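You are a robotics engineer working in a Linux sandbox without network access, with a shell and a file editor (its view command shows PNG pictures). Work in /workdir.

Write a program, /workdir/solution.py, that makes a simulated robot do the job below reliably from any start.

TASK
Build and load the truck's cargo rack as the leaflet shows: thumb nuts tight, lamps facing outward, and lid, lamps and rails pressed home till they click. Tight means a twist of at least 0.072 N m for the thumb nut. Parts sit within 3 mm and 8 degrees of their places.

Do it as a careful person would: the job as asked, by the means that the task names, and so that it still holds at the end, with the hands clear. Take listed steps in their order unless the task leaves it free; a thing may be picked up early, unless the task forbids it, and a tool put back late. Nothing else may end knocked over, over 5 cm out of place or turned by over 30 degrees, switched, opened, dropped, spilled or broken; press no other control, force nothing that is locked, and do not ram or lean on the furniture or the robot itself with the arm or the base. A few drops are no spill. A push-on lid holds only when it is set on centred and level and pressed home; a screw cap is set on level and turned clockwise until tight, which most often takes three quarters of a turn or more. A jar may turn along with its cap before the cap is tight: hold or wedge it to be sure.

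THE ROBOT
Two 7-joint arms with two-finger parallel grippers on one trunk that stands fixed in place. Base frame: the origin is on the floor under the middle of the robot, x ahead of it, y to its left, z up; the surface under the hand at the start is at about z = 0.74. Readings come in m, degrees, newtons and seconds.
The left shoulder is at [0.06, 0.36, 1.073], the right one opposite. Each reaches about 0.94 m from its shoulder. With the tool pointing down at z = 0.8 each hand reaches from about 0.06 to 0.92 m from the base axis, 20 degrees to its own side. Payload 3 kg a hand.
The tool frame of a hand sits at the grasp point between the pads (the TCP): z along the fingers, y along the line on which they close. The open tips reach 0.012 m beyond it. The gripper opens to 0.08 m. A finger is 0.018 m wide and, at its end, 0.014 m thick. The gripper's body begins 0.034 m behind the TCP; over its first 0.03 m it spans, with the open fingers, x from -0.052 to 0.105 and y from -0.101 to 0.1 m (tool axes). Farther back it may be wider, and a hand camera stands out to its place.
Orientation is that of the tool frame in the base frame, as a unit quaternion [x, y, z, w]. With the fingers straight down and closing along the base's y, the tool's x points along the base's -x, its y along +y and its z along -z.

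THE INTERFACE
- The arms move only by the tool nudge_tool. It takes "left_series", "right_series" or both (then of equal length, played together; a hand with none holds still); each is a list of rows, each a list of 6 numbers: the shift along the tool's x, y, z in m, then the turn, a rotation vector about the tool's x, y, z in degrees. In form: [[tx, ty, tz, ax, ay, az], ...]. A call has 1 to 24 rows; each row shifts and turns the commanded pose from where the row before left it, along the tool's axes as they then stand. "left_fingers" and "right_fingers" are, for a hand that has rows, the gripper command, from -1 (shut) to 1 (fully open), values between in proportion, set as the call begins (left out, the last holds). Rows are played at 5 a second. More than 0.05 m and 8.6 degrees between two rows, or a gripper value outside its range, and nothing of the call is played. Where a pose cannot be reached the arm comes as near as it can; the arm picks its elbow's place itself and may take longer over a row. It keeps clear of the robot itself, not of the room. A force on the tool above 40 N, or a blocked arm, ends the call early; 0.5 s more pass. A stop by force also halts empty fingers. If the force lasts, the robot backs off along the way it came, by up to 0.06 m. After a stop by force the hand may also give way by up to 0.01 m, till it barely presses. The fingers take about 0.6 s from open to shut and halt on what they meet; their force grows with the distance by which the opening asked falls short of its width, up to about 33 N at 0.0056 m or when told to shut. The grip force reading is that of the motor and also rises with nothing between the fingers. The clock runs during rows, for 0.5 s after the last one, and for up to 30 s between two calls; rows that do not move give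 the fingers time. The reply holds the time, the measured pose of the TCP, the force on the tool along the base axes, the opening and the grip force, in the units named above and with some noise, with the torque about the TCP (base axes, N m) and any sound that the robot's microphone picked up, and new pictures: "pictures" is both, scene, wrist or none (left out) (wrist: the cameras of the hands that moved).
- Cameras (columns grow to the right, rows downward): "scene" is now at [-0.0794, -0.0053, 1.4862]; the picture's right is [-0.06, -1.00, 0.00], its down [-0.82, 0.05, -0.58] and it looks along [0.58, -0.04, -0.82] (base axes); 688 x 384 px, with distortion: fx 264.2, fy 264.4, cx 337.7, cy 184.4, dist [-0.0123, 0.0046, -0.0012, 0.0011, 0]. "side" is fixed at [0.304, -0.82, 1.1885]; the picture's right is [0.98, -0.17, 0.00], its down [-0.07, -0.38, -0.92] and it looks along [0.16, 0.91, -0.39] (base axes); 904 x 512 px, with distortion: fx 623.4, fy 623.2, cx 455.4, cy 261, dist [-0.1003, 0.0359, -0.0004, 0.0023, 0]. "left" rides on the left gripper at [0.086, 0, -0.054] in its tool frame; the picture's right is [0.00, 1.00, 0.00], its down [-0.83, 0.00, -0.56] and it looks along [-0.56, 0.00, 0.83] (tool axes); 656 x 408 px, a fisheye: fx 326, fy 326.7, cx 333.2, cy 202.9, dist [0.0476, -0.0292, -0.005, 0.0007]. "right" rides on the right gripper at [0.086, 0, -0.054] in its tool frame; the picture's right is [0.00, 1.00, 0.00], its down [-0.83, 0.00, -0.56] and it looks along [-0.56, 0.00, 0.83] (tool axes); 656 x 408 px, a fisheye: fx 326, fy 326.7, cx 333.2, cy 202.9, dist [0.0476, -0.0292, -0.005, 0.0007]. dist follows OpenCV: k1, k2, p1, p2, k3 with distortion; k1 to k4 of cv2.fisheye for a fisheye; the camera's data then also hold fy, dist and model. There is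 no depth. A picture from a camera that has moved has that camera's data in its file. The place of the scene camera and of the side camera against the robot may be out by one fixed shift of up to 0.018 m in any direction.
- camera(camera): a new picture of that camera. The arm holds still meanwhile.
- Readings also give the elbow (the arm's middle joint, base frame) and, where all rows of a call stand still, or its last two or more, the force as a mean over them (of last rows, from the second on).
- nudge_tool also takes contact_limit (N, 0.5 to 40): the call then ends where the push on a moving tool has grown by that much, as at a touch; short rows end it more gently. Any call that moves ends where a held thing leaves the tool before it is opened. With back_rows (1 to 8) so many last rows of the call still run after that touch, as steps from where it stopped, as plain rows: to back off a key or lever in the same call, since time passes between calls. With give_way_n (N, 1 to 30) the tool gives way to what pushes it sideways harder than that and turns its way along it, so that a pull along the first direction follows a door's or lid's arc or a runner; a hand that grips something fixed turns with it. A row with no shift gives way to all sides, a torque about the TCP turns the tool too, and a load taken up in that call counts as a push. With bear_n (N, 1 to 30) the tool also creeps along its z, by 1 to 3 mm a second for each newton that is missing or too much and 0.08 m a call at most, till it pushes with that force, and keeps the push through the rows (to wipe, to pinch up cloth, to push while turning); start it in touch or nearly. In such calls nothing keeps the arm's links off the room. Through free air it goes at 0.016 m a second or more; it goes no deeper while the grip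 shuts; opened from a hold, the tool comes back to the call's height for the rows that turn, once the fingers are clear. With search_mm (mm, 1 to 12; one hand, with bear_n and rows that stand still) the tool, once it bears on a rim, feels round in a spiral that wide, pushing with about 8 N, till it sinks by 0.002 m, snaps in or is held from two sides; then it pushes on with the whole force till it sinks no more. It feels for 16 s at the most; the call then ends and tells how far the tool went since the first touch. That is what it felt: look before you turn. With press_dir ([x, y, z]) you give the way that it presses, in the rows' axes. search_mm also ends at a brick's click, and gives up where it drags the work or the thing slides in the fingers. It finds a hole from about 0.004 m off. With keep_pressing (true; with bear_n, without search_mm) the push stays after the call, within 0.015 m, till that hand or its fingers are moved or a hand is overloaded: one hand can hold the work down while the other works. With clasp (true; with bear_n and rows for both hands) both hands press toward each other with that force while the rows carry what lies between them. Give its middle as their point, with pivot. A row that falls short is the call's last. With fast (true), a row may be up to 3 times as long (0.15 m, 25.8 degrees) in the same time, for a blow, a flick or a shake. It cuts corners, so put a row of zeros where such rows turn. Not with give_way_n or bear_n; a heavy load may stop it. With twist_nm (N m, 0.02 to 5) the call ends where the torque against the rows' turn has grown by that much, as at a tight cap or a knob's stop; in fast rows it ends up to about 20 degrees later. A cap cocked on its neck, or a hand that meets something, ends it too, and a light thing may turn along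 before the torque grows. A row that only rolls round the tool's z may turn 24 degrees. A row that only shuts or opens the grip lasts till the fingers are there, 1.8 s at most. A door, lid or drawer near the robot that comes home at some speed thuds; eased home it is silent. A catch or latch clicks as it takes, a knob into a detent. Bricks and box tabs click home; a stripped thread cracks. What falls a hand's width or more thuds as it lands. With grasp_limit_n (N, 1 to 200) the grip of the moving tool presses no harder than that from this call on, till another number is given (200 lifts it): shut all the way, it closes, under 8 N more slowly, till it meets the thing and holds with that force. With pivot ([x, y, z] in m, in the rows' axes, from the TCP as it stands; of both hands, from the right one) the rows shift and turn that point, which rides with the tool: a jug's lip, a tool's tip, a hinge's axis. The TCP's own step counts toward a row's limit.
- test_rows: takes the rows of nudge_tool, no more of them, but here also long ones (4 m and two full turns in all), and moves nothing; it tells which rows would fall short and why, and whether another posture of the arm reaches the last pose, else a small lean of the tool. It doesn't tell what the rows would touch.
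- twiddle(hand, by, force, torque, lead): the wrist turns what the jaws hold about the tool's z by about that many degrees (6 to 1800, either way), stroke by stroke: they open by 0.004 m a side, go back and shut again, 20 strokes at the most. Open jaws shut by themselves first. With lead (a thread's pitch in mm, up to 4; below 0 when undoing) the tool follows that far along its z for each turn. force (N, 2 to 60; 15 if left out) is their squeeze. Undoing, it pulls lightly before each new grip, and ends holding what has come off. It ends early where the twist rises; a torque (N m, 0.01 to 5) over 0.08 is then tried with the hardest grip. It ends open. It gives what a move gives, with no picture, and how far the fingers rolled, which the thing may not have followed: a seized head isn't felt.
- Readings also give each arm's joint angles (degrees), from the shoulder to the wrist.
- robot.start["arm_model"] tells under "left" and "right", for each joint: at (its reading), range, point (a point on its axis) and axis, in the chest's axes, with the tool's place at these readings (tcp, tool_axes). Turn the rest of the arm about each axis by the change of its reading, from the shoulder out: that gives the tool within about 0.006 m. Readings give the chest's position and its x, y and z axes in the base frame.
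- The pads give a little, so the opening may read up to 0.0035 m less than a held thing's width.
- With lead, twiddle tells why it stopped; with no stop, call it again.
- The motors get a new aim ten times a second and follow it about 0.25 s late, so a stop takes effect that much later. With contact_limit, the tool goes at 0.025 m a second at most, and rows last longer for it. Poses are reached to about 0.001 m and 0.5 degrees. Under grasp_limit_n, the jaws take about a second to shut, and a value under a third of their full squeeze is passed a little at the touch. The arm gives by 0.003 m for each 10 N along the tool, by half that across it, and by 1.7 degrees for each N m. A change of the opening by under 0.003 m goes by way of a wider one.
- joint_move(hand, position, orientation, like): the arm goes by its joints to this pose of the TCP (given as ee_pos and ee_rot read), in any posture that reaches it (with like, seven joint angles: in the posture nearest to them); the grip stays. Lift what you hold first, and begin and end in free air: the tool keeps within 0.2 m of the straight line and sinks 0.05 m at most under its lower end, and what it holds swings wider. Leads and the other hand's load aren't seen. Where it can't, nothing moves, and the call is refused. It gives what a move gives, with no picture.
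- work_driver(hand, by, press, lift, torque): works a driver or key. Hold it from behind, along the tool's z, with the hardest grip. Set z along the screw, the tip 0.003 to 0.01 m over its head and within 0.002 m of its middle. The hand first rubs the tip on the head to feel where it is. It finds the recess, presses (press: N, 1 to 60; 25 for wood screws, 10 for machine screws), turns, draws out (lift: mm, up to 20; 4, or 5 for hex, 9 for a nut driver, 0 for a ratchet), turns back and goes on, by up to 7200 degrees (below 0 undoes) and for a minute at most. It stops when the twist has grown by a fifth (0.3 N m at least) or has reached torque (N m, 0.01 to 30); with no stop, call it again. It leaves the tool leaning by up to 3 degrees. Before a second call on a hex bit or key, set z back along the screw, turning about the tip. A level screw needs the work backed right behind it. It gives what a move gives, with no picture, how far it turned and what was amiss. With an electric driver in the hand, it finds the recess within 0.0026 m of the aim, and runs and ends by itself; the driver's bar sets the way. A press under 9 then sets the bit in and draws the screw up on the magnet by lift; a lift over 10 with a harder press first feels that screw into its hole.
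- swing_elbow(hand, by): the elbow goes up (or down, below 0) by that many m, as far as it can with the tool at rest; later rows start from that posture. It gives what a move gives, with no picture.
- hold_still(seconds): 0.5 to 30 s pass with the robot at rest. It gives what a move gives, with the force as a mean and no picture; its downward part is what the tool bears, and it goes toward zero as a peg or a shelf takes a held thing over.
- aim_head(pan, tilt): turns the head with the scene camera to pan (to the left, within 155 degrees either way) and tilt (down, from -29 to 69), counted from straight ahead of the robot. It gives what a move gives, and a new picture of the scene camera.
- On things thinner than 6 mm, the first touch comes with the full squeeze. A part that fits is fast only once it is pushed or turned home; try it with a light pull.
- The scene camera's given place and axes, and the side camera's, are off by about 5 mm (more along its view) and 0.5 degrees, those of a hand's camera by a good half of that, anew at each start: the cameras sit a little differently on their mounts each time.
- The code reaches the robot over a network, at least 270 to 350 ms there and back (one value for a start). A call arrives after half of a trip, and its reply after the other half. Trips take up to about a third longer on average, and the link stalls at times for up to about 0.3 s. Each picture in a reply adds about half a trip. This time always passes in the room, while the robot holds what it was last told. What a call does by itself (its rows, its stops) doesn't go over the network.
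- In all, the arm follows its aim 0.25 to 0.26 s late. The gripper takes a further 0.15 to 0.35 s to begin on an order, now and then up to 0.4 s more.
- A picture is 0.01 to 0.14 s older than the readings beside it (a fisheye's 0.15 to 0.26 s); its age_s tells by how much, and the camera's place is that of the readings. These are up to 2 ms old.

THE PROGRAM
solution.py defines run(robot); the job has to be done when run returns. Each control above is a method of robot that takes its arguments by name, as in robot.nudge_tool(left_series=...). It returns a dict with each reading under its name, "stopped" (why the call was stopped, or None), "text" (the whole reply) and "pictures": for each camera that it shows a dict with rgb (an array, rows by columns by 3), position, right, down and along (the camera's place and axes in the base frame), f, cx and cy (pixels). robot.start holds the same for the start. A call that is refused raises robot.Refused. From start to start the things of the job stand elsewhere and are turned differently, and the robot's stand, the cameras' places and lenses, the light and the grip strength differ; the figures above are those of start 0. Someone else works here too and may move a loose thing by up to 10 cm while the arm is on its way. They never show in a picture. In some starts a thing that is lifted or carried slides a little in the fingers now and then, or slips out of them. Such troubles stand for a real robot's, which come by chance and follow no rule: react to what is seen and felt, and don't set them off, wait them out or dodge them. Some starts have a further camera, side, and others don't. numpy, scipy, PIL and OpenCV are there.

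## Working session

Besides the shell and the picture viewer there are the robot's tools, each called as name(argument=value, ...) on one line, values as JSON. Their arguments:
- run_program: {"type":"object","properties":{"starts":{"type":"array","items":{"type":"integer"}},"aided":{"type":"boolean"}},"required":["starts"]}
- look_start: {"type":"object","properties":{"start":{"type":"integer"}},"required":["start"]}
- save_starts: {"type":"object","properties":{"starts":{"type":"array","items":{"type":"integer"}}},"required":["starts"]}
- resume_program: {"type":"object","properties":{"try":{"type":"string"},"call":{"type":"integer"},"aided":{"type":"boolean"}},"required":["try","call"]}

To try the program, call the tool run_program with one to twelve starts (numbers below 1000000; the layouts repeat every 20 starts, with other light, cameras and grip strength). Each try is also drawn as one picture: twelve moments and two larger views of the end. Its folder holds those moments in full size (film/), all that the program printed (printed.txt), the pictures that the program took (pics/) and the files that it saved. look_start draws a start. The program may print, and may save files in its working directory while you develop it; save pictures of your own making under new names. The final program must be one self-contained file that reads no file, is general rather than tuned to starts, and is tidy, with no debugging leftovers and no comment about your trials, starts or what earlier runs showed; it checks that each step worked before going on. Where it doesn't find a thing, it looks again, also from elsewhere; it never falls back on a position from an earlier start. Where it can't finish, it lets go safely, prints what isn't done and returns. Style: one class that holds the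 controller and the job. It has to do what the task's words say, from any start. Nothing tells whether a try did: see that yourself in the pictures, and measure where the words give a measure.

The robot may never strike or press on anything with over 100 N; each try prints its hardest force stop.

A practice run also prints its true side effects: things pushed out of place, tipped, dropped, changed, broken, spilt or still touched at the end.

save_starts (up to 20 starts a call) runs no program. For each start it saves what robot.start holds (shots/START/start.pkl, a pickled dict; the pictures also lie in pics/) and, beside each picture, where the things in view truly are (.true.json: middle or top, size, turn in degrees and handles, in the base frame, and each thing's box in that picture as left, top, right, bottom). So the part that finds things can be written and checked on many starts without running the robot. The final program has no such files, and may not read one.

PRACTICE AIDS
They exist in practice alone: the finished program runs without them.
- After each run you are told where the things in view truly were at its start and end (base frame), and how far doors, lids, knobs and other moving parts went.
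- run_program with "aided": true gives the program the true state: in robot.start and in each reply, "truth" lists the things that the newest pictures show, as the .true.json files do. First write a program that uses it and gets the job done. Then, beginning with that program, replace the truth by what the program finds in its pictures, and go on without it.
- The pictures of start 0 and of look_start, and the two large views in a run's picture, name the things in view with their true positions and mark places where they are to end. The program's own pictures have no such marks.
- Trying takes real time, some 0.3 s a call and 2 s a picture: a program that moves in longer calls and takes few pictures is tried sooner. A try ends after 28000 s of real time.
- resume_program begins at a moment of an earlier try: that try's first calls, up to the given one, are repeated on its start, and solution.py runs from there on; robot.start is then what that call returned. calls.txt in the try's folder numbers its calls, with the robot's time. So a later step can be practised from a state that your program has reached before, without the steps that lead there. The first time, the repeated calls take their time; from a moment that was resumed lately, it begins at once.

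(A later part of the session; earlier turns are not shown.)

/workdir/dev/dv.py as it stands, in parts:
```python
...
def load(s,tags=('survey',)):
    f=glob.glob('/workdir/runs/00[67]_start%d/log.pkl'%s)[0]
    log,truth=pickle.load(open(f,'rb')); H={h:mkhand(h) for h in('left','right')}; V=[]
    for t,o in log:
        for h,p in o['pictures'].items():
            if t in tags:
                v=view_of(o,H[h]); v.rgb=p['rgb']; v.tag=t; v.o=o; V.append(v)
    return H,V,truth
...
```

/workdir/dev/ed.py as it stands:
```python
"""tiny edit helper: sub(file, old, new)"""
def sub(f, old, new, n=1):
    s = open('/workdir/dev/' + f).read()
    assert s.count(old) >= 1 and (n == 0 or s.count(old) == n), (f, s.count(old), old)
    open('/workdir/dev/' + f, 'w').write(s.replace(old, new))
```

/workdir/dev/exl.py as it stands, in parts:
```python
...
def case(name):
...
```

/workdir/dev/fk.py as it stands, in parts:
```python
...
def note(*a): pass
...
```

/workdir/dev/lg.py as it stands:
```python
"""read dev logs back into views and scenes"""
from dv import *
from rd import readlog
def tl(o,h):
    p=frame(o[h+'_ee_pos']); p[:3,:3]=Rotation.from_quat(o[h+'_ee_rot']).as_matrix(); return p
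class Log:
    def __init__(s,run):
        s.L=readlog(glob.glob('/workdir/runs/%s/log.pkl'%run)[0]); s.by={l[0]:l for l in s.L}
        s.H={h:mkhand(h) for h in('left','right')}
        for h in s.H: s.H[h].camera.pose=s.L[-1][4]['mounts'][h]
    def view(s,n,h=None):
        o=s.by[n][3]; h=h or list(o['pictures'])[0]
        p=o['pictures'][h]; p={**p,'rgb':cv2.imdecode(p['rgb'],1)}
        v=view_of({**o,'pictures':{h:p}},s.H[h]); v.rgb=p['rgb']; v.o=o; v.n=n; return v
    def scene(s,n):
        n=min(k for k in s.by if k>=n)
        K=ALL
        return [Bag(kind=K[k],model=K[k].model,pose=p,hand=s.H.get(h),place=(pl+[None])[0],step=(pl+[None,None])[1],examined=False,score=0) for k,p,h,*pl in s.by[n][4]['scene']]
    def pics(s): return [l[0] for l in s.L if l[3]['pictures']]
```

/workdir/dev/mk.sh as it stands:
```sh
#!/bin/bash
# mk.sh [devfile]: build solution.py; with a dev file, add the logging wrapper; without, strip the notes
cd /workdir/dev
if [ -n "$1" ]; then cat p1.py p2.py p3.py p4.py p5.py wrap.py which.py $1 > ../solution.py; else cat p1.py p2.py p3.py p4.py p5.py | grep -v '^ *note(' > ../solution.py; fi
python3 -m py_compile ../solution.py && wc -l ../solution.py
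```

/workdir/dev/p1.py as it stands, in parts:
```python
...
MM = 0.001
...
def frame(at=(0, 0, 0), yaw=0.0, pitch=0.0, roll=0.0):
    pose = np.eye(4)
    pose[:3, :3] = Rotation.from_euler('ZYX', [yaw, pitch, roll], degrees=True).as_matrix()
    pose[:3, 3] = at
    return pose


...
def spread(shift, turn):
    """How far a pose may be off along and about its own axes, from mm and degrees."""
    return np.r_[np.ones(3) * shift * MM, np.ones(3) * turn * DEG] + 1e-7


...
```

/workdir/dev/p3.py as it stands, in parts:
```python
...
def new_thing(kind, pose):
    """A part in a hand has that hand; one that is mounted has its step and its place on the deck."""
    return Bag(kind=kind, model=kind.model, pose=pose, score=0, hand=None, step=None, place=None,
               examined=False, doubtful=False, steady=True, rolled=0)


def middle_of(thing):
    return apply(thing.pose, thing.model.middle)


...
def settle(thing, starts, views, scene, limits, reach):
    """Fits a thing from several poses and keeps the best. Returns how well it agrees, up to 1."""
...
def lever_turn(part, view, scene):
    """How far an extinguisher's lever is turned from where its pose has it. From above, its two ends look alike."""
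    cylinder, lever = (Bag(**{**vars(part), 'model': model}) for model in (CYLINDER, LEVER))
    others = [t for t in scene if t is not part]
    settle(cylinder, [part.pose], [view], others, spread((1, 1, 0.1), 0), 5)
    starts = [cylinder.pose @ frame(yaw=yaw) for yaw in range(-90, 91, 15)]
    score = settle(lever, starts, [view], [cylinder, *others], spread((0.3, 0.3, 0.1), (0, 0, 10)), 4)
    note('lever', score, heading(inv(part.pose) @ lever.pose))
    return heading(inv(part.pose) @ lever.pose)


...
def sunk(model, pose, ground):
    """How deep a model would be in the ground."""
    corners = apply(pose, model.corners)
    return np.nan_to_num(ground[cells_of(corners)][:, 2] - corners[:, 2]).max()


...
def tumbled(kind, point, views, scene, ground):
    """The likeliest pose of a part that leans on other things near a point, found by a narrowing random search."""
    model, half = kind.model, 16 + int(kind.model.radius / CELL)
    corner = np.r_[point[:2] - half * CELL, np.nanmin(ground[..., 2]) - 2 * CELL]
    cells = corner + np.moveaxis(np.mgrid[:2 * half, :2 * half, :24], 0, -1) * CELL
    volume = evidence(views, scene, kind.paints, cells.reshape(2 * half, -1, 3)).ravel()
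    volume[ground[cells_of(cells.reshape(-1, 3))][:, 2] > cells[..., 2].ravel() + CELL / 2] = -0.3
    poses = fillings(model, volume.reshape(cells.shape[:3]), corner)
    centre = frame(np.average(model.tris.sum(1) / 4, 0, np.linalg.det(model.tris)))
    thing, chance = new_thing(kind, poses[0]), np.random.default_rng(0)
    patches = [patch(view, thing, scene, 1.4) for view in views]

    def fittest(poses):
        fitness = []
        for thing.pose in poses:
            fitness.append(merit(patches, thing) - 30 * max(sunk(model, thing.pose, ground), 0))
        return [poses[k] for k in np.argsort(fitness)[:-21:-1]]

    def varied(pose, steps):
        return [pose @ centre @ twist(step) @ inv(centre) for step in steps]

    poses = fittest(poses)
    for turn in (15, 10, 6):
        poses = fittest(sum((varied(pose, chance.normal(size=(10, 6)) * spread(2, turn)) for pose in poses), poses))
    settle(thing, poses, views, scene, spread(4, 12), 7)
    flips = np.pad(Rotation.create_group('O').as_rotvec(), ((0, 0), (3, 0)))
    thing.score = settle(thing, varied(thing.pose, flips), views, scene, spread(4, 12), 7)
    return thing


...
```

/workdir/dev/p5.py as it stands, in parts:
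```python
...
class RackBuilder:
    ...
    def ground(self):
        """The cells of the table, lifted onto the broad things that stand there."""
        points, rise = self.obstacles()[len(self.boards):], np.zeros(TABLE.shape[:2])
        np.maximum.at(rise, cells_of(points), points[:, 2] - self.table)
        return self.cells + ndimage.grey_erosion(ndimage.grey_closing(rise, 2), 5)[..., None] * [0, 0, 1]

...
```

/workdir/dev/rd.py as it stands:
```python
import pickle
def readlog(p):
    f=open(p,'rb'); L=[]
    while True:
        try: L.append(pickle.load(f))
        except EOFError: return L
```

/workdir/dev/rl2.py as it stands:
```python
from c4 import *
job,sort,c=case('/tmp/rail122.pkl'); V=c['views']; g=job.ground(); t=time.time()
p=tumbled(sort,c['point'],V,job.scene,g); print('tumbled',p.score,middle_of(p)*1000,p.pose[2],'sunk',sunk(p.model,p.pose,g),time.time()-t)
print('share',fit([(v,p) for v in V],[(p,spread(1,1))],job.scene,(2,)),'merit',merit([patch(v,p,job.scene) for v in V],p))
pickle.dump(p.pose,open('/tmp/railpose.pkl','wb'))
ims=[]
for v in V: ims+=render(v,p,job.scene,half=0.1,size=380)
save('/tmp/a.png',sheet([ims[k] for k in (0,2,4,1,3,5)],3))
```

```bash
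cd /workdir/dev; cat p4.py; cat exl.py; cat exall.py; cat c4.py
```

```text
# ---------------------------------------------------------------- the parts and their places

DOWN = frame(pitch=180)
ALL_ROUND = range(0, 180, 30)
ON_END, ON_BACK, ON_LEFT, ON_RIGHT, ON_TOP = (90, 0), (-90, 0), (0, -90), (0, 90), (180, 0)


def holds(width, at, yaws=(0,), cost=0.0, rock=0):
    """Ways to hold a part: the middle of the pads in its frame, closing along its y turned by a yaw.
    With rock, the fingers tip the part in its holder by that much about its x as they shut."""
    return [Bag(pose=frame(np.array(at) * MM, yaw + half) @ DOWN, width=width * MM, cost=cost, rock=rock)
            for yaw in yaws for half in (0, 180)]


def resting(model, pose):
    """The pose in which a model, turned like that, rests on the origin."""
    corners = apply(pose, model.corners)
    low, high = corners.min(0), corners.max(0)
    return frame(-np.r_[(low + high)[:2] / 2, low[2]]) @ pose


def kind(name, model, paints, period, ways=(), entry=0, fallen=(), levels=(0,), click=False, rolls=False):
    """period: the turn that leaves it the same (0: any); entry: how far it goes into its place;
    fallen: the pitches and rolls at which it may lie; levels: how high over the table it may stand."""
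    return Bag(name=name, model=model, paints=paints.split(), period=period, holds=ways, entry=entry * MM, click=click,
               rests=[resting(model, frame(pitch=pitch, roll=roll)) for pitch, roll in ((0, 0), *fallen)],
               levels=np.array(levels) * MM, rolls=rolls)


PLATFORM = kind('deck', DECK, 'grey', 360)
FIXTURES = {name: kind(name, model, paint, 180) for name, model, paint in (
    ('sand ladder holder', LADDER_HOLDER, 'beech'), ('rail holder', RAIL_HOLDER, 'beech'),
    ('lamp holder', LAMP_HOLDER, 'beech'), ('tray', TRAY, 'lemon'))}
KINDS = {k.name: k for k in [
    kind('sand ladder', LADDER, 'orange', 180, holds(30, (0, 0, 4.5)), 23, levels=(10, 0)),
    kind('thumb nut', NUT, 'brass gleam', 0, holds(21.8, (0, 0, 12), ALL_ROUND), 13, [(52, 0), ON_END, ON_TOP],
         rolls=True),
    *[kind(paint + ' can', model, paint, 360, holds(16.6, (-2, 0, 35)) + holds(34.2, (0, 0, 33), [90], 1), 10,
           [ON_END, ON_BACK, ON_LEFT, ON_RIGHT]) for paint, model in CANS.items()],
    kind('cool box', BOX, 'teal gloom', 180, holds(33.3, (0, 0, 21)) + holds(56, (0, 0, 21), [90], 8), 6.3,
         [ON_END, ON_RIGHT, ON_TOP]),
    kind('lid', LID, 'white', 180, holds(36.2, (0, 0, 15.5)) + holds(56, (0, 0, 15.5), [90], 4), 6,
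         [ON_END, ON_TOP], click=True),
    kind('gas bottle', BOTTLE, 'yellow', 0, holds(25.2, (0, 0, 26), ALL_ROUND), 9, [ON_END, ON_TOP], rolls=True),
    kind('extinguisher', EXTINGUISHER, 'red white', 360, holds(13.8, (0, 0, 27), ALL_ROUND), 11.4, [ON_END],
         rolls=True),
    kind('rail', RAIL, 'black', 180, [way for x, rock in product(range(-54, 55, 18), (0, -5, 5))
                                      for way in holds(6, (x, 0, 36), cost=abs(x) / 7 + abs(rock), rock=rock)],
         9.5, [ON_RIGHT], (5,), click=True),
    kind('lamp', LAMP, 'black lens', 360, holds(13.8, (0, 0, 24), [90]) + holds(20.4, (0, 0, 24), cost=6), 9.5,
         [ON_END, ON_BACK, (0, -72), (0, 72)], (0, 6), click=True),
    kind('tool chest', CHEST, 'tan', 180, holds(21.8, (0, 0, 17), [90]) + holds(44, (0, 0, 17.5), cost=1), 5.7,
         [ON_END, ON_RIGHT, (156, 0)])]}

# The leaflet's steps: what goes where on the deck (x, y, height over the table).
STEPS = [(KINDS[name], frame(np.array(at) * MM)) for name, at in [
    *[('sand ladder', (-14, 33, z)) for z in (22, 27)],
    *[('thumb nut', (*at, 32)) for at in STUDS],
    *[(paint + ' can', (*at, TOP)) for paint, at in CAN_PLACES.items()],
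    ('cool box', (*BOX_PLACE, TOP)),
    ('lid', (*BOX_PLACE, TOP + 24.3)),
    ('tool chest', (*CHEST_PLACE, TOP)),
    ('extinguisher', (*EXTINGUISHER_PLACE, TOP)),
    ('gas bottle', (*BOTTLE_PLACE, TOP)),
    *[('lamp', (*at, TOP)) for at in LAMP_PLACES],
    *[('rail', (*at, TOP)) for at in RAIL_PLACES]]]


def over_deck(deck, points):
    return (abs(apply(inv(deck.pose), points)[..., :2]) < DECK.corners[:, :2].max(0)).all(-1)


def turned(part, axis, onto):
    """A part's pose after the least turn about its middle that brings one direction onto another."""
    middle, turn = middle_of(part), np.cross(axis, onto)
    return frame(middle) @ twist(np.r_[0, 0, 0, unit(turn) * np.arcsin(norm(turn))]) @ frame(-middle) @ part.pose


def bed(part, table):
    """Lays a part exactly in the way of resting on the table or in its holder that it is close to, if any."""
    if part.kind.rolls and tilt(part.pose) > 25:
        part.pose = part.pose @ frame(yaw=np.arctan2(-part.pose[2, 1], -part.pose[2, 0]) / DEG)
    for rest in part.kind.rests:
        up = part.pose[:3, :3] @ rest[2, :3]
        if up[2] > np.cos(8 * DEG):
            pose = turned(part, up, [0, 0, 1])
            gaps = table + np.r_[0, part.kind.levels] - apply(pose, part.model.corners)[:, 2].min()
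            if abs(gaps).min() < 3 * MM:
                part.pose = raised(pose, gaps[abs(gaps).argmin()])
                return True
    return False


def is_at(part, goal):
    """Whether a part sits in that place, or loosely on it."""
    off = inv(goal) @ part.pose
    period = part.kind.period
    askew = period and abs((heading(off) + period / 2) % period - period / 2) > 15
    return norm(off[:2, 3]) < 3 * MM and abs(off[2, 3] - 3 * MM) < 6 * MM and tilt(off) < 10 and not askew


# ---------------------------------------------------------------- room for the hand

CLASH = 60                  # the effort of a pose in which the hand touches something
TABLE_GAP = 0.8 * MM        # how near the fingertips go to the table
MEETING = np.array([0.41, 0, 0.97])     # where one hand passes a part to the other
OVERHEAD = DOWN @ frame((-0.071, 0, -0.085), pitch=10)      # a tool whose camera is straight over the origin


def surface(thing):
    """Points on a thing's corners, edges and faces as seen from above."""
    corners = apply(thing.pose, thing.model.corners)
    low, high = corners.min(0), corners.max(0)
    eye = (low + high) / 2 + [0, 0, 3]
    grid = np.mgrid[low[0]:high[0]:4 * MM, low[1]:high[1]:4 * MM, low[2]:low[2] + 1].reshape(3, -1).T
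    rays, own_eye = unit(grid - eye), apply(inv(thing.pose), eye)
    depth = cast(thing.model, own_eye, rays @ thing.pose[:3, :3])[1]
    met = np.isfinite(depth)
    edges = apply(thing.pose, outline(thing.model, own_eye, 4 * MM)[0])
    return np.r_[corners, edges, eye + rays[met] * depth[met, None]]


PALM = np.array([[(-32, -101, -100), (32, 101, -34)], [(-52, -22, -90), (0, 22, -48)],
                 [(0, -22, -95), (106, 22, -44)], [(-55, -55, -330), (55, 55, -100)]]) * MM


def hand_boxes(width, opening):
    """Boxes round the hand as it opens from a width, as lowest and highest corners in the tool frame."""
    near, far = width / MM / 2 + 1, opening / MM / 2
    fingers = []
    for thick, low, high in ((15, -7, 12), (19, -14, -7), (23, -21, -14), (27, -34, -21)):
        fingers += [[(-9, near, low), (9, far + thick, high)], [(-9, -far - thick, low), (9, -near, high)]]
    return np.r_[PALM, np.array(fingers) * MM]


def clearance(tool, boxes, points):
    local = apply(inv(tool), points)
    local = local[(abs(local[:, :2]) < 0.13).all(1) & (local[:, 2] < 0.04), None]
    gaps = np.maximum(np.maximum(boxes[:, 0] - local, local - boxes[:, 1]), 0)
    return np.sqrt((gaps ** 2).sum(2).min(initial=0.02 ** 2))


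def lowest(tool, boxes):
    return tool[..., 2, 3] + (boxes * tool[..., 2, None, None, :3]).min(-2).sum(-1).min(-1)


def crowding(gap):
    """The effort that comes with so small a gap."""
    return max(0, 10 - gap / MM) ** 2 / 10 + CLASH * (gap < 0.3 * MM)


def grips(part, table, leans):
    """Poses of the tool in a part's frame that hold it fit for mounting: upright or leaning, deep or by the tips."""
    own = surface(part)
    for hold, lean in product(part.kind.holds, leans):
        up = (part.pose @ hold.pose)[2, :3]
        deep = part.pose @ hold.pose @ frame(pitch=np.arctan2(-up[0], -up[2]) / DEG + lean) @ frame((0, 0, -4 * MM))
        least = max(min(abs(lean) / 7, 3) * MM, table + TABLE_GAP - lowest(deep, hand_boxes(0, hold.width)))
        for more in (0, 3, 6) if abs(up[1]) < 0.5 else ():
            lift = least + more * MM
            tool = raised(deep, lift)
            local = apply(inv(tool), own)
            caught = local[abs(local[:, 0]) < 9 * MM, 2].min(initial=1) < 8 * MM
            if caught and lift < (9 if more else 14) * MM and clearance(tool, PALM, own) > 3 * MM:
                pose = inv(part.pose) @ tool
                yield Bag(pose=pose, onset=frame(roll=hold.rock) @ pose, width=hold.width,
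                          opening=hold.width + 10 * MM, cost=hold.cost + abs(lean) / 5 + more)


def pinches(part, table):
    """Poses of the tool in a part's frame that get hold of it anywhere, across one of its axes that is about level."""
    own = skin(part.model)
    axes = np.unique(np.round([(0, 0, 1), (0, 0, -1), *(hold.pose[:3, 1] for hold in part.kind.holds)], 6), axis=0)
    for axis, lean in product(axes @ part.pose[:3, :3].T, (0, -15, 15, 30, 45)):
        if abs(axis[2]) > (0.1 if part.steady else 0.65):
            continue
        base = frame(middle_of(part), np.arctan2(-axis[0], axis[1]) / DEG) @ DOWN @ frame(pitch=lean)
        points, squared = (apply(inv(base) @ pose, own) / MM for pose in (part.pose, turned(part, axis, base[:3, 1])))
        for x in np.linspace(points[:, 0].min() + 3, points[:, 0].max() - 3, 7):
            under = abs(squared[:, 0] - x) < 10
            top = squared[under, 2].min(initial=99)
            room = (lowest(base @ frame((x * MM, 0, 0)), hand_boxes(0, 0)) - table - TABLE_GAP) / -base[2, 2] / MM
            for z in {min(top + depth - 12, room) for depth in (20, 14, 9, 5)}:
                caught = squared[under & (squared[:, 2] < z + 12)] - [x, 0, z]
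                on_pads = caught[(abs(caught[:, 0]) < 7) & (abs(caught[:, 2] - 2) < 8), 1]
                low, high = caught[:, 1].min(initial=99), caught[:, 1].max(initial=-99)
                touch = min((on_pads < low + 0.7).sum(), (on_pads > high - 0.7).sum())
                if touch >= 4 and high - low < 60:
                    tool = base @ frame(np.array([x, (low + high) / 2, z]) * MM)
                    span = 2 * abs(points[under & (points[:, 2] < z + 12), 1] - (low + high) / 2).max(initial=0)
                    if clearance(tool, PALM, apply(part.pose, own[::9])) > 3 * MM:
                        pose = inv(part.pose) @ tool
                        yield Bag(pose=pose, onset=pose, width=(high - low) * MM,
                                  opening=min(span + (10 if part.steady else 15), 80) * MM,
                                  cost=abs(lean) / 5 + abs(x) * MM / part.model.radius * 4 + 15 * abs(axis[2])
                                  + 12 / touch ** 0.5 + max(0, top - z))


def touches(part):
    """Poses of the tool in which the shut fingertips rest on top of a part, with a cost for being off its middle."""
    own, chance = apply(part.pose, skin(part.model)), np.random.default_rng(0)
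    for point, yaw in product(own[chance.choice(len(own), 25)], range(0, 360, 30)):
        base = frame(point + chance.uniform(-8, 8, 3) * MM, yaw) @ DOWN @ frame(pitch=chance.choice((0, 0, -20, 20)))
        tip = apply(inv(base), own)
        tip -= np.outer((tip[:, 2] - 12 * MM) / base[2, 2], base[2, :3])
        rise = np.where((abs(tip[:, :2]) < (10 * MM, 15 * MM)).all(1), own[:, 2] - apply(base, tip)[:, 2], -1)
        k = rise.argmax()
        if (abs(tip[k, :2]) < (8 * MM, 9 * MM)).all():
            yield raised(base, rise[k]), 10 * norm((own[k] - middle_of(part))[:2]) / part.model.radius


BOX_EDGES = np.array([np.roll(point, k) for point in product(np.linspace(0, 1, 16), (0, 1), (0, 1)) for k in range(3)])


def hands_apart(relative, first, second):
    """The gap between two hands in their grips, with the second in that pose relative to the first."""
    boxes = [hand_boxes(grip.width - 2 * MM, grip.opening) for grip in (first, second)]
    edges = [(b[:, :1] + BOX_EDGES * np.diff(b, axis=1)).reshape(-1, 3) for b in boxes]
    gap = clearance(relative, boxes[1], edges[0])
    return gap and min(gap, clearance(inv(relative), boxes[0], edges[1]))


def bearing(tool):
    """A tool's heading once it is swung upright the shortest way."""
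    return np.arctan2(-tool[..., 1, 0] - tool[..., 0, 1], tool[..., 1, 1] - tool[..., 0, 0]) / DEG


OFFERS = {side: np.array([frame(yaw=yaw * side) @ DOWN for yaw in range(-135, 46, 15)]) for side in (1, -1)}


def meeting(giver, relative):
    """The pose, if any, in which a hand holds out a part so that the other can get into that pose relative to it.
    Both lean toward the middle alike."""
    lean = frame(roll=tilt(relative) / 2 * giver.side)
    tools = lean.T @ OFFERS[giver.side]
    others = tools @ relative
    askew = norm(others[:, :3, 2] + lean[:3, 2], axis=1) / 0.35
    wound = [abs((bearing(poses) * side + 230) % 360 - 180) / 100 for poses, side in
             ((tools, giver.side), (others, -giver.side))]
    awkward = np.max([askew, *wound], 0)
    k = awkward.argmin()
    return frame(MEETING - others[k, :3, 3] / 2) @ tools[k] if awkward[k] < 1 else None


def wrist(tool):
    return tool[:3, 3] - 0.21 * tool[:3, 2]


def easy_yaw(hand, point):
    """The tool's heading at which a wrist at that point is in the middle of its range."""
    return np.arctan2(point[1] - hand.shoulder[1], point[0] - hand.shoulder[0]) / DEG - 45 * hand.side


def tool_yaw(hand, tool):
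    """The tool's heading, counted the way round that the wrist can turn, and the wrist's room to its stops."""
    middle = easy_yaw(hand, wrist(tool))
    off = (bearing(tool) - middle + 180) % 360 - 180
    return middle + off, 164 - abs(off)


def stretch(hand, tool):
    """How far the wrist is from the shoulder."""
    out = wrist(tool) - hand.shoulder
    level = out * [1, 1, 0]
    return norm(out - 0.088 * unit(level - (level @ tool[:3, 2]) * tool[:3, 2]))


# ---------------------------------------------------------------- rows

STILL = [[0.0] * 6]
ROW_UNITS = np.array([1, 1, 1, DEG, DEG, DEG])


def between(hand, start, goal, marks):
    """Poses along a straight way, with the wrist turning the way round that it can."""
    a, b = (tool_yaw(hand, pose)[0] for pose in (start, goal))
    lean = frame(yaw=-a)[:3, :3] @ start[:3, :3]
    change = Rotation.from_matrix(lean.T @ frame(yaw=-b)[:3, :3] @ goal[:3, :3]).as_rotvec()
    poses = [frame(start[:3, 3] + (goal[:3, 3] - start[:3, 3]) * s, a + (b - a) * s) for s in marks]
    for pose, s in zip(poses, marks):
        pose[:3, :3] = pose[:3, :3] @ lean @ Rotation.from_rotvec(change * s).as_matrix()
    return poses


def rows_of(poses):
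    return [(untwist(inv(a) @ b) / ROW_UNITS).tolist() for a, b in zip(poses, poses[1:])]


def eased(hand, start, goal, count=2):
    """Rows for a straight way that begins and ends gently."""
    steps = np.array(rows_of(between(hand, start, goal, np.linspace(0, 1, 11))))
    way, turn = norm(steps[:, :3], axis=1).sum(), norm(steps[:, 3:], axis=1).sum()
    count = int(np.clip(max(2.5 + way / 0.04, 2.5 + turn / 13, count), 2, 22))
    return rows_of(between(hand, start, goal, (1 - np.cos(np.linspace(0, np.pi, count + 1))) / 2))


def roll(by, step):
    """Rows that turn the tool about its z, clockwise as seen from behind it."""
    count = int(abs(by) / step + 0.999) or 1
    return [[0, 0, 0, 0, 0, float(by / count)]] * count
from fk import *
def case(name):
    c=pickle.load(open(name if name[0]=='/' else '/tmp/ex/%s.pkl'%name,'rb'))
    job=RackBuilder.__new__(RackBuilder); job.scene=[]; job.done=set(); job.boards=np.zeros((0,3))
    for k,p,pl,st in c['scene']:
        t=new_thing(ALL[k],p); t.place=pl; t.step=st; job.scene.append(t)
    job.scene+=[new_thing(FIXTURES[k],p) for k,p in c['holders']]
    job.deck=job.scene[0]; job.table=job.deck.pose[2,3]; job.cells=c['cells'].astype(float); job.look_round=lambda p:c['views']
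    return job,KINDS[c['kind']],c
"""exall.py K N TAG [glob]: examine on the K-th share of the cases; saves hypotheses"""
from exl import *
K,N,TAG=int(sys.argv[1]),int(sys.argv[2]),sys.argv[3]; os.makedirs('/tmp/exr/'+TAG,exist_ok=True)
names=sorted(f[8:-4] for f in glob.glob('/tmp/ex/*.pkl'))
if len(sys.argv)>4:
    import re; names=[n for n in names if re.search(sys.argv[4],n+' '+pickle.load(open('/tmp/ex/%s.pkl'%n,'rb'))['kind'])]
G=RackBuilder.examine.__globals__; bf=best_first
for n in names[K::N]:
    job,sort,c=case(n); t=time.time(); last=[]
    def spy(th):
        r=bf(th); last[:]=r; return r
    G['best_first']=spy
    try: job.examine(sort,c['point'])
    except ValueError as e: print(n,e); continue
    g=job.ground(); H=[(p.score,p.pose,sunk(p.model,p.pose,g)) for p in last if norm(middle_of(p)[:2]-c['point'][:2])<0.1]
    pickle.dump((c['kind'],c['truth'],c['point'],c['line'],H,time.time()-t),open('/tmp/exr/%s/%s.pkl'%(TAG,n),'wb'))
from exl import *
def render(v,t,scene,half=0.034,size=230):
    C=eye_pose(v); o=apply(seen_pose(v,t),t.model.middle); a=unit(o); r=unit(np.cross(a,C[2,:3])); d=np.cross(a,r)
    s=(np.arange(size)-size/2+.5)*2*half/size; rays=unit(o+s[None,:,None]*r+s[:,None,None]*d)
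    real=sample(v.image,pixels(v,rays)); col=trace(v,[t,*scene],rays.reshape(-1,3))[0].reshape(real.shape)
    return [np.clip(x*[150,130,105],0,255).astype(np.uint8) for x in (real,col)]
if __name__=='__main__':
  ims=[]
  for n,ri in [('020_start78_204',0),('020_start67_347',1),('020_start78_233',2),('021_start82_300',2)]:
    job,sort,c=case(n); V=c['views']
    p=discover(sort,3,V,job.scene,job.ground(),sort.rests[ri],spread(5,(8,8,12)))[0]
    sh=fit([(v,p) for v in V],[(p,spread(1,1))],job.scene,(2,)); print(n,p.score,sh,p.pose[2])
    for v in V: ims+=render(v,p,job.scene)
  save('/tmp/a.png',sheet(ims,6))
```

```bash
cd /workdir/dev; export OMP_NUM_THREADS=1 OPENBLAS_NUM_THREADS=1; nproc; ls /tmp/ex | wc -l; ls /tmp/exr; cat exan.py; grep -n "RAIL" p1.py; cat > rl3.py <<'E'
from c4 import *
job,sort,c=case('/tmp/rail122.pkl'); V=c['views']; g=job.ground()
pose=pickle.load(open('/tmp/railpose.pkl','rb'))
p=new_thing(sort,pose)
print(sort.model.radius, np.ptp(sort.model.corners,axis=0))
for dx in range(-48,49,6):
    t=time.time()
    s=settle(p,[pose@frame((dx*MM,0,0))],V,job.scene,spread(4,12),7)
    print(dx,round(s,3),np.round(middle_of(p)*1000,1),np.round(p.pose[2,:3],2),round(sunk(p.model,p.pose,g)*1000,1),round(time.time()-t,1))
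E
python3 rl3.py
```

```text
1
204
a
"""exan.py TAG: top hypothesis against truth"""
from fk import *
rows=[]
for f in sorted(glob.glob('/tmp/exr/%s/*.pkl'%sys.argv[1])):
    k,tr,pt,line,H,t=pickle.load(open(f,'rb')); m=KINDS[k].model; n=f.split('/')[-1][:-4]
    if not H: rows.append((n,k,'none' if tr is None else 'MISS',0,'')); continue
    def err(pose):
        c=apply(pose,m.corners); lo,hi=c.min(0),c.max(0); mid=apply(pose,m.middle)
        return norm(mid-tr['centre'])*1000, abs(tilt(pose)-tr['tilt'])
    s,pose,sk=H[0]
    if tr is None: rows.append((n,k,'notruth',s,'%s tilt %.0f sunk %.1f'%(np.round(apply(pose,m.middle)*1000),tilt(pose),sk*1000))); continue
    d,a=err(pose); ok=d<5 and a<15
    alt=[(round(s2,2),)+tuple(np.round(err(p2))) for s2,p2,_ in H[1:3]]
    rows.append((n,k,'ok' if ok else 'WRONG',s,'d %.1f da %.0f (true tilt %.0f z %.3f) sunk %.1f t %.0f %s'%(d,a,tr['tilt'],tr['centre'][2],sk*1000,t,'' if ok else alt)))
import collections
print(collections.Counter(r[2] for r in rows))
for st in ('WRONG','MISS','notruth'):
    for r in sorted([r for r in rows if r[2]==st],key=lambda r:(r[1],-r[3])):
        if st!='notruth' or len(sys.argv)>2: print(r[0],r[1],r[2],'%.2f'%r[3],r[4])
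for k in KINDS:
    print(k,'ok:',sorted(float(round(r[3],2)) for r in rows if r[1]==k and r[2]=='ok'),'| notruth:',sorted(float(round(r[3],2)) for r in rows if r[1]==k and r[2]=='notruth'))
162:RAIL_PLACES = [(-6, 70), (-6, -70)]
172:    *[pocket('grey', (12,), 9.5, 2.9, (x + end, y, TOP)) for x, y in RAIL_PLACES for end in (-75, 75)],
201:RAIL = join(
206:RAIL_HOLDER = join(block('beech', 168, 62, 0, 5),
0.08056048969563183 [0.16 0.01 0.04]
-48 0.194 [701.1  79.6 757.6] [-0.   -0.61 -0.8 ] -1.4 1.2
-42 0.214 [701.3  86.  757.6] [-0.   -0.61 -0.8 ] -1.4 1.2
-36 0.232 [701.4  92.5 757.6] [-0.  -0.6 -0.8] -1.4 1.2
-30 0.284 [701.8 102.1 757.2] [ 0.   -0.62 -0.79] -1.0 1.2
-24 0.337 [701.5 105.8 757.7] [-0.  -0.6 -0.8] -1.4 1.2
-18 0.336 [701.5 105.9 757.7] [-0.  -0.6 -0.8] -1.4 1.1
-12 0.244 [701.8 116.2 757.7] [-0.01 -0.61 -0.79] -0.6 1.1
-6 0.231 [702.  120.9 757.5] [-0.01 -0.61 -0.79] -1.0 1.1
0 0.216 [702.2 127.7 757.4] [-0.01 -0.62 -0.79] -0.8 1.1
6 0.207 [702.4 133.2 757.3] [-0.01 -0.62 -0.79] -0.6 0.7
12 0.202 [702.5 138.1 757.3] [-0.01 -0.62 -0.79] -0.6 0.7
18 0.19 [702.7 145.1 757.1] [-0.01 -0.62 -0.78] -0.3 0.7
24 0.182 [703.  154.4 756.8] [-0.02 -0.63 -0.78] 0.3 0.6
30 0.182 [703.1 155.7 756.8] [-0.02 -0.63 -0.78] 0.2 0.6
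36 0.162 [703.3 162.4 756.6] [-0.02 -0.63 -0.78] 0.6 0.6
42 0.148 [703.6 169.7 756.2] [-0.02 -0.63 -0.77] 1.4 0.6
48 0.138 [703.7 175.4 756.3] [-0.02 -0.63 -0.78] 0.9 0.5
```

View /tmp/a.png

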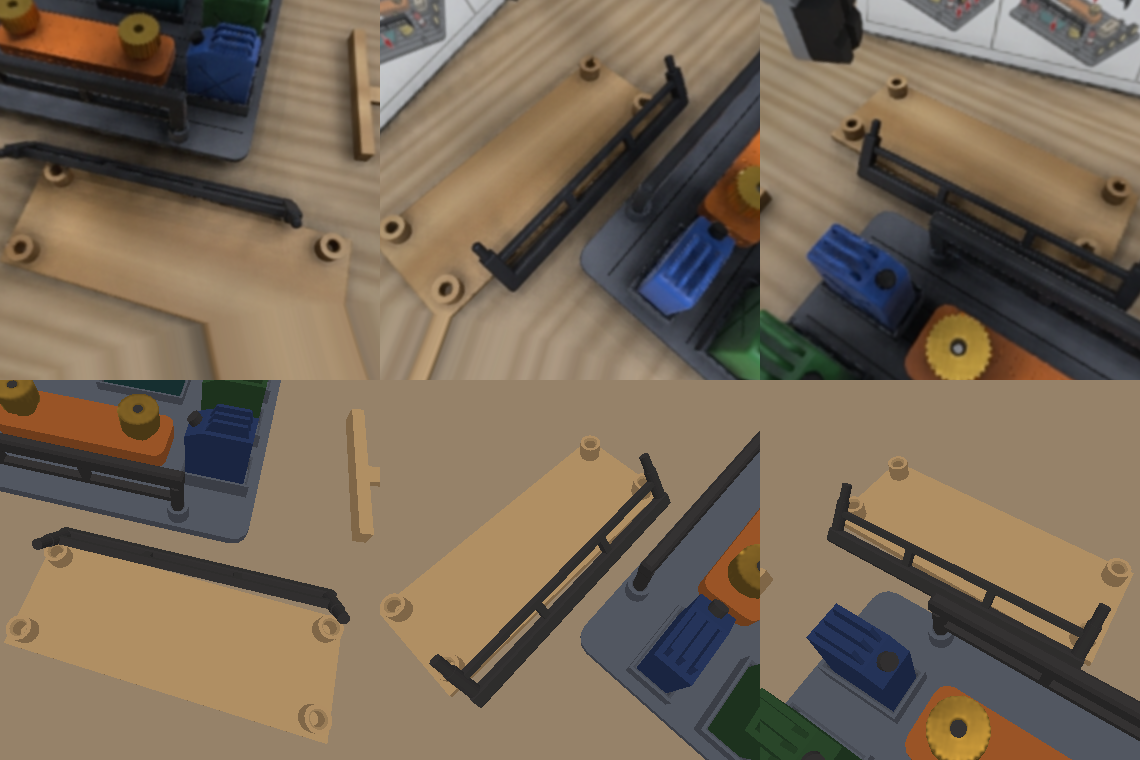

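```bash
cd /workdir/dev; export OMP_NUM_THREADS=1 OPENBLAS_NUM_THREADS=1; python3 - <<'E'
from ed import sub
sub('p3.py',"""    thing.score = settle(thing, varied(thing.pose, flips), views, scene, spread(4, 12), 7)
    return thing
""","""    slides = np.outer(np.linspace(-0.6, 0.6, 13), [model.radius, 0, 0, 0, 0, 0])
    for steps in (flips, slides):
        thing.score = settle(thing, varied(thing.pose, steps), views, scene, spread(4, 12), 7)
    return thing
""")
sub('p3.py',"""    score = settle(lever, starts,""","""    settle(lever, starts,""")
sub('p3.py',"""note('lever', score, heading""","""note('lever', heading""")
E
cat fk.py | head -30; cat pl3.py | head -60; cat mkres.py; python3 rl2.py
```

```text
"""offline job from the survey of a logged run (cached)"""
from lg import *
import os
def note(*a): pass
RUNS={}
for f in sorted(glob.glob('/workdir/runs/01[2-7]_start*/log.pkl'))+sorted(glob.glob('/workdir/runs/008_start*/log.pkl')):
    r=f.split('/')[-2]
    if r!='015_start10': RUNS.setdefault(int(r.split('start')[1])%20,r)
def mkjob(lay,fresh=False):
    run=RUNS[lay]; st=pickle.load(open('/workdir/shots/%d/start.pkl'%lay,'rb')); f='/tmp/job_%d.pkl'%lay
    class R:
        start=st; Refused=KeyError; n=0
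        def nudge_tool(s,**kw):
            s.n+=1; o=L.by[s.n][3]
            return {**o,'pictures':{h:{**p,'rgb':cv2.imdecode(p['rgb'],1)} for h,p in o['pictures'].items()}}
    RackBuilder.take_stock.__globals__['note']=note
    job=RackBuilder(R())
    if fresh or not os.path.exists(f):
        L=Log(run); job.find_missing=lambda v:None; job.take_stock()
        pickle.dump((job.table,job.boards,job.bare,job.cells,[(t.kind.name,t.pose,t.score) for t in job.scene]),open(f,'wb'))
    job.table,job.boards,job.bare,job.cells,sc=pickle.load(open(f,'rb')); job.scene=[new_thing(ALL[k],p) for k,p,s in sc]; job.deck=job.scene[0]; job.area=among(job.scene)
    return job
if __name__=='__main__':
    for lay in map(int,sys.argv[1:]):
        t=time.time(); job=mkjob(lay,True); print(lay,RUNS[lay],len(job.scene),[t.kind.name for t in job.scene if 'holder' in t.kind.name],'%.0f s'%(time.time()-t),flush=True)
from fk import *
def state(run,n):
    L=Log(run); job=mkjob(int(run.split('start')[1])%20); fx=[t for t in job.scene if t.kind.name=='tray']; job.scene=[]
    for k,p,h,pl,st in L.by[min(m for m in L.by if m>n)][4]['scene']:
        t=new_thing(ALL[k],p); t.place=pl; t.step=st; job.scene.append(t)
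    if not any(t.kind.name=='tray' for t in job.scene): job.scene+=fx
    job.deck=job.scene[0]; job.table=job.deck.pose[2,3]; return job
def plot(job,part,way,half=0.09,size=450):
    c=middle_of(part); im=np.full((size,size,3),255,np.uint8); f=lambda p:np.int32(size/2-(p[...,[1,0]]-c[[1,0]])*size/2/half)
    P=job.obstacles(but=part)
    for u,z in zip(f(P),P[:,2]-job.table): cv2.circle(im,tuple(map(int,u)),2,(int(min(z*4000,200)),)*2+(255-int(min(z*2000,200)),),-1)
    S=surface(part)
    for u in f(S): cv2.circle(im,tuple(map(int,u)),2,(255,0,0),-1)
    if hasattr(way,'shift'):
        for u in f(S+way.shift): cv2.circle(im,tuple(map(int,u)),1,(255,150,0),-1)
        cv2.polylines(im,[f(apply(way.tool,rect(18,28,12)*MM))],True,(0,160,0),2)
    return im
if __name__=='__main__':
  ims=[]
  for run,n,name in [('020_start61',304,'lamp'),('020_start67',216,'green can'),('020_start67',593,'rail'),('020_start69',599,'lamp'),('020_start72',52,'thumb nut')]:
    job=state(run,n); part=[t for t in job.loose() if t.kind.name==name][-1]; part.examined=True; part.steady=bed(part,job.table)
    t=time.time(); a=job.plan_aside(part); t1=time.time(); w=job.plan_drag(part)
    print(run,name,middle_of(part),part.steady,'aside %.0f (%.0fs)'%(a.effort,t1-t),'drag %.0f %.0f (%.0fs)'%(w.effort,w.cost,time.time()-t1),hasattr(w,'shift') and (w.shift/MM,w.hand.name,180-tilt(w.tool),w.tool[2,3]-job.table))
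    ims.append(plot(job,part,w))
  save('/tmp/a.png',sheet(ims,3))
"""mkres.py RUN:CALL[:STEPS] ...  -> xr.py, a dev file that restores the job's state at those moments"""
from lg import *
S={}
def ls(p): return None if p is None else np.round(p,7).tolist()
for a in sys.argv[1:]:
    run,n,*more=a.split(':'); n=int(n); L=Log(run); st=L.by[n+1][4]; t=float(open('/workdir/runs/%s/calls.txt'%run).read().split('\n')[n-1].split()[1])
    S[t]=dict(name=a,steps=int((more+[1])[0]),mounts={h:ls(p) for h,p in st['mounts'].items()},table=float(st['table']),
              scene=[(k,ls(p),ls(pl),s) for k,p,h,pl,s in st['scene'] if not h],first=[(k,ls(p)) for k,p,*_ in L.by[8][4]['scene']])
open('xr.py','w').write('STATES = %r\n'%S+'''
def DEV(job, robot):
    st = STATES[min(STATES, key=lambda t: abs(t - robot.start['time']))]; note('RESUME', st['name'], robot.start['time'])
    ALL = {**KINDS, **FIXTURES, 'deck': PLATFORM}
    for h in job.hands: h.camera.pose = np.array(st['mounts'][h.name])
    job.table = st['table']
    for k, p, pl, s in st['scene']:
        t = new_thing(ALL[k], np.array(p)); t.place = pl and np.array(pl); t.step = s; t.examined = tilt(t.pose) > 25; job.scene.append(t)
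    job.deck = job.scene[0]; job.done = {t.step for t in job.scene if t.step is not None}
    job.clicks = sum(t.kind.click for t in job.scene if t.step is not None)
    job.lost_at = min((h.aim[:3, 3] for h in job.hands), key=lambda p: p[2])
    job.screw = lambda nut: None
    job.persist(job.withdraw)
    views = job.survey()
    if all(t.kind.name != 'tray' for t in job.scene):
        job.scene += [t for t in job.standing(FIXTURES['tray'], 2, views, job.scene)[:1] if t.score > 0.3]
    job.cells, job.bare, job.boards = table_top(views, job.table)
    job.area = among([new_thing(ALL[k], np.array(p)) for k, p in st['first']])
    survey = job.survey; job.survey = lambda: views
    job.persist(job.take_stock_again); job.survey = survey
    for _ in range(st['steps']):
        print('step', job.left_to_do()[0], job.persist(job.advance))
    job.persist(job.withdraw)
''')
print({t:s['name'] for t,s in S.items()})
tumbled 0.3330581955648232 [701.53 105.91 757.71] [-0.   -0.6  -0.8   0.77] sunk -0.001405695033215415 46.8438925743103
share 0.45837959054318034 merit 0.21626817
```

```bash
cd /workdir/dev; export OMP_NUM_THREADS=1 OPENBLAS_NUM_THREADS=1; tail -40 ../runs/032_start122/printed.txt | cut -c1-220; sed -n 312,324p ../runs/032_start122/calls.txt | cut -c1-200; python3 mkres.py 032_start122:320 && ./mk.sh xr.py
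```

```text
Setback: stopped in row 13 (left hand): the held thing left the tool; the commanded pose is now the measured one.
Setback: no rail is in sight.
Setback: no rail is in sight.
Setback: no rail is in sight.
Setback: no rail is in sight.
Setback: no rail is in sight.
Not done: rail.
312 853.1 s nudge_tool
313 855.1 s nudge_tool
314 859.2 s test_rows
315 859.5 s test_rows
316 861.8 s nudge_tool
317 866.7 s nudge_tool
318 870.4 s nudge_tool
319 872.0 s nudge_tool
320 875.4 s nudge_tool
321 877.2 s nudge_tool
322 881.5 s nudge_tool
323 885.7 s nudge_tool
324 889.0 s nudge_tool
{875.4: '032_start122:320'}
1971 ../solution.py
```

resume_program(try="032_start122", call=320)

```text
start 122: the program ran to its end; ended at 1749 s after 110 calls; force stops 0; side effects: none; picture: runs/033_start122/film.png
truly, at the start (base frame, m): cargo rack deck middle [0.599, 0.032, 0.762], turned -89.0 degrees; sand ladder middle [0.575, 0.236, 0.752], turned -85.0 degrees; sand ladder middle [0.636, 0.242, 0.752], turned -85.0 degrees; red jerry can middle [0.464, 0.089, 0.764], turned 81.0 degrees; green jerry can middle [0.542, 0.325, 0.764], turned 7.0 degrees; blue jerry can middle [0.481, 0.019, 0.764], turned 139.0 degrees; model cool box middle [0.497, -0.187, 0.755], turned -100.0 degrees; model gas bottle middle [0.497, -0.292, 0.763], turned -9.0 degrees; model fire extinguisher middle [0.738, -0.193, 0.763], turned -167.0 degrees; model tool chest middle [0.787, -0.256, 0.751], turned -11.0 degrees; thumb nut middle [0.509, 0.203, 0.748], turned 42.0 degrees; thumb nut middle [0.733, 0.258, 0.748], turned 77.0 degrees; cool box lid middle [0.47, -0.058, 0.747], turned -145.0 degrees; model spot lamp middle [0.43, 0.012, 0.757], turned -157.0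 degrees; model spot lamp middle [0.753, -0.102, 0.757], turned -77.0 degrees; model spot lamp middle [0.736, -0.29, 0.757], turned 117.0 degrees
truly, at the end (base frame, m): cargo rack deck middle [0.597, 0.034, 0.762], turned -92.0 degrees; sand ladder middle [0.63, 0.048, 0.764], turned -92.0 degrees; sand ladder middle [0.63, 0.048, 0.769], turned -92.0 degrees; red jerry can middle [0.562, 0.131, 0.778], turned -92.0 degrees; green jerry can middle [0.599, 0.13, 0.778], turned -92.0 degrees; blue jerry can middle [0.637, 0.13, 0.778], turned -91.0 degrees; model cool box middle [0.566, 0.067, 0.769], turned -92.0 degrees; model gas bottle middle [0.563, 0.005, 0.777], turned 35.0 degrees; model fire extinguisher middle [0.562, -0.037, 0.777], turned -90.0 degrees; model tool chest middle [0.623, -0.036, 0.765], turned -91.0 degrees; thumb nut middle [0.631, 0.084, 0.78], turned 15.0 degrees; thumb nut middle [0.629, 0.012, 0.78], turned 4.0 degrees; cool box lid middle [0.566, 0.067, 0.786], turned -91.0 degrees; model spot lamp middle [0.577, -0.075, 0.771], turned -91.0 degrees; model spot lamp middle [0.645, -0.076, 0.771], turned -92.0 degrees; model spot lamp middle [0.611, -0.075, 0.771], turned -91.0 degrees
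Setback: the rail is not where the hand left it.
Setback: no rail is in sight.
Setback: no rail is in sight.
Setback: no rail is in sight.
Setback: no rail is in sight.
Setback: no rail is in sight.
step 17 False
```

```bash
cd /workdir/dev; export OMP_NUM_THREADS=1 OPENBLAS_NUM_THREADS=1; cat sm.py | head -40; python3 sm.py '033_start122' | cut -c1-260 | head -80; cat lg.py | head -50
```

```text
"""one line per part from trace.txt;  sm.py [-q] RUN...   (-q: only lines with something unusual)"""
import sys,re,glob
def nums(s): return [float(x) for x in re.findall(r'-?\d+\.?\d*(?:e-?\d+)?',s)]
def v(a,idx): return ','.join('%.1f'%a[i] for i in idx)
Q='-q' in sys.argv
for f in [f for run in sys.argv[1:] if run[0]!='-' for f in sorted(glob.glob('/workdir/runs/%s/trace.txt'%run))]:
    out=['== '+f.split('/')[-2]]; n=0; sb=0; fin=[]
    for l in open(f):
        l=l.strip()
        if not l.startswith('##'):
            n=int(l.split()[0])
            for w in ('thud','pop','crack'):
                if 'heard' in l and w in l.split('heard')[1]: out[-1]+=' '+w.upper()
            continue
        k,*r=l[3:].split(' ',1); r=r[0] if r else ''; a=nums(r)
        if k=='PART':
            m=re.match(r'(.*) (left|right) (\S+)',r); out.append('%3d %-6s %s c%.0f'%(n+1,m[1].split()[-1][:6] if 'can' not in m[1] else m[1][:5],m[2][0],float(m[3]))+(' TILT%.0f'%a[-3] if a[-3]>1 else '')+(' lean%.0f>%.0f'%(a[-2],a[-1]) if abs(a[-2])+abs(a[-1])>1 else ''))
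        elif k=='look': out[-1]+=' L%.2f'%a[0]+('(%s)'%v(a,(1,2,6)) if max(abs(a[1]),abs(a[2]),abs(a[6])/3)>2 else '')
        elif k=='grip': out[-1]+=' G%.1f'%a[0]+('(%s)'%v(a,(1,2,3)) if max(map(abs,a[1:4]))>2 else '')
        elif k=='deck': out[-1]+=' D%.2f'%a[0]+('(%s)'%v(a,(1,2,6)) if max(abs(a[1]),abs(a[2]),abs(a[6])*2)>2 else '')
        elif k=='held': out[-1]+=' H%.2f'%a[0]+(' SLID%.2f(%s)'%(a[7],v(a,(8,9,10))) if a[7]>a[0]+0.05 else '')
        elif k=='at':
            s=' @%s%s'%(v(a,(0,1,2)),'*'*int(a[6]))
            if not out[-1].endswith(s): out[-1]+=s
        elif k=='check':
            if ' C0' in out[-1][-30:] or ' C-' in out[-1][-30:] or fin or out[-1].count(' D')>=3 and 'rail' in out[-1] and ' C' in out[-1]: fin.append('%s %.2f'%(r.split(']')[1].split()[-1][:4],a[0]))
            else: out[-1]+=' C%.2f'%a[0]+('(%s)'%v(a,(1,2,3,6)) if max(abs(a[1]),abs(a[2]),abs(a[3]),abs(a[6])/2)>2 else '')
        elif k=='screwed': out[-1]+=' S'+r
        elif k=='SETBACK':
            out[-1]+=' !!%d %s'%(n,r[:60]); sb+=1
            if sb>50: break
        elif k in('known','found','sweep'): pass
        elif k in('guess','examine'): out.append('      %d %s %s'%(n,k.upper(),r))
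        else: out[-1]+=' %s:%s'%(k.upper(),r[:100])
    if Q: out=[o for i,o in enumerate(out) if i==0 or re.search('!!|SLID|POP|THUD|CRACK|GUESS|EXAMINE|TILT|PRESS| c[2-9]\\d|[LHCD]0\\.[012]',o) or o.count(' H')>1]
    print('\n'.join(out)+('\n   final: '+', '.join(fin) if fin else ''))
== 033_start122 RESUME:032_start122:320 875.4 D0.59
      14 EXAMINE rail [0.689 0.105 0.762] [0.352 702 106 758 -0.00 -0.595 -0.804]
      17 EXAMINE rail [0.532 0.03 0.865] [0.207 409 53.1 787 0.271 -0.925 0.266] [-0.162 528 42.8 778 0.01 -0.08 0.996]
      20 EXAMINE rail [0.597 0.03 0.74] [-0.05 595 58.7 770 -0.01 0.88 -0.475] [-0.205 528 42.5 775 -0.01 -0.05 0.999]
 23 rail   l c98 TILT143 WAY:alone unsteady to [0.466 0.07 0.771] 143.5 w 5.468 [75.6 -12.5 1.13] L0.50 C0.50 G-1.8
      33 EXAMINE rail [0.455 0.07 0.756] [0.166 375 242 821 0.317 0.07 0.946] [-0.05 526 42.2 778 -0.01 -0.06 0.998] !!33 the rail is not where the hand left it D0.60
      45 EXAMINE rail [0.449 0.07 0.744] [0.206 362 194 813 -0.00 0.835 0.549]
      48 EXAMINE rail [0.597 0.03 0.741] [-0.01 597 23.5 760 -0.00 0.03 0.999] [-0.185 527 44 777 -0.01 -0.11 0.994] !!48 no rail is in sight D0.61
      60 EXAMINE rail [0.449 0.07 0.744] [0.182 373 158 843 -0.841 -0.174 0.512]
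      63 EXAMINE rail [0.597 0.03 0.741] [0.123 595 69.6 769 0.01 -0.879 -0.476] [-0.187 527 44.3 777 -0.01 -0.111 0.994] !!63 no rail is in sight D0.61
      75 EXAMINE rail [0.449 0.07 0.743] [0.0981 339 109 756 -0.02 -0.102 -0.994]
      78 EXAMINE rail [0.597 0.03 0.741] [-0.0976 610 19.6 760 -0.04 0.918 0.395] [-0.175 527 44.1 777 -0.01 -0.12 0.993] !!78 no rail is in sight D0.57
      90 EXAMINE rail [0.455 0.07 0.756] [0.182 366 214 795 0.477 0.865 0.155] [-0.05 526 42.9 779 -0.01 -0.05 0.999]
      93 EXAMINE rail [0.597 0.03 0.74] [-0.119 593 6.6 750 0.09 0.18 0.98] [-0.184 527 44 778 -0.01 -0.09 0.996] !!93 no rail is in sight D0.61
      105 EXAMINE rail [0.449 0.07 0.743] [0.114 337 77.8 741 -0.03 0.999 0.04]
      108 EXAMINE rail [0.597 0.03 0.74] [-0.07 588 71.6 761 0.00 0.884 0.468] [-0.186 527 43.9 778 -0.01 -0.09 0.996] !!108 no rail is in sight
"""read dev logs back into views and scenes"""
from dv import *
from rd import readlog
def tl(o,h):
    p=frame(o[h+'_ee_pos']); p[:3,:3]=Rotation.from_quat(o[h+'_ee_rot']).as_matrix(); return p
class Log:
    def __init__(s,run):
        s.L=readlog(glob.glob('/workdir/runs/%s/log.pkl'%run)[0]); s.by={l[0]:l for l in s.L}
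        s.H={h:mkhand(h) for h in('left','right')}
        for h in s.H: s.H[h].camera.pose=s.L[-1][4]['mounts'][h]
    def view(s,n,h=None):
        o=s.by[n][3]; h=h or list(o['pictures'])[0]
        p=o['pictures'][h]; p={**p,'rgb':cv2.imdecode(p['rgb'],1)}
        v=view_of({**o,'pictures':{h:p}},s.H[h]); v.rgb=p['rgb']; v.o=o; v.n=n; return v
    def scene(s,n):
        n=min(k for k in s.by if k>=n)
        K=ALL
        return [Bag(kind=K[k],model=K[k].model,pose=p,hand=s.H.get(h),place=(pl+[None])[0],step=(pl+[None,None])[1],examined=False,score=0) for k,p,h,*pl in s.by[n][4]['scene']]
    def pics(s): return [l[0] for l in s.L if l[3]['pictures']]
```

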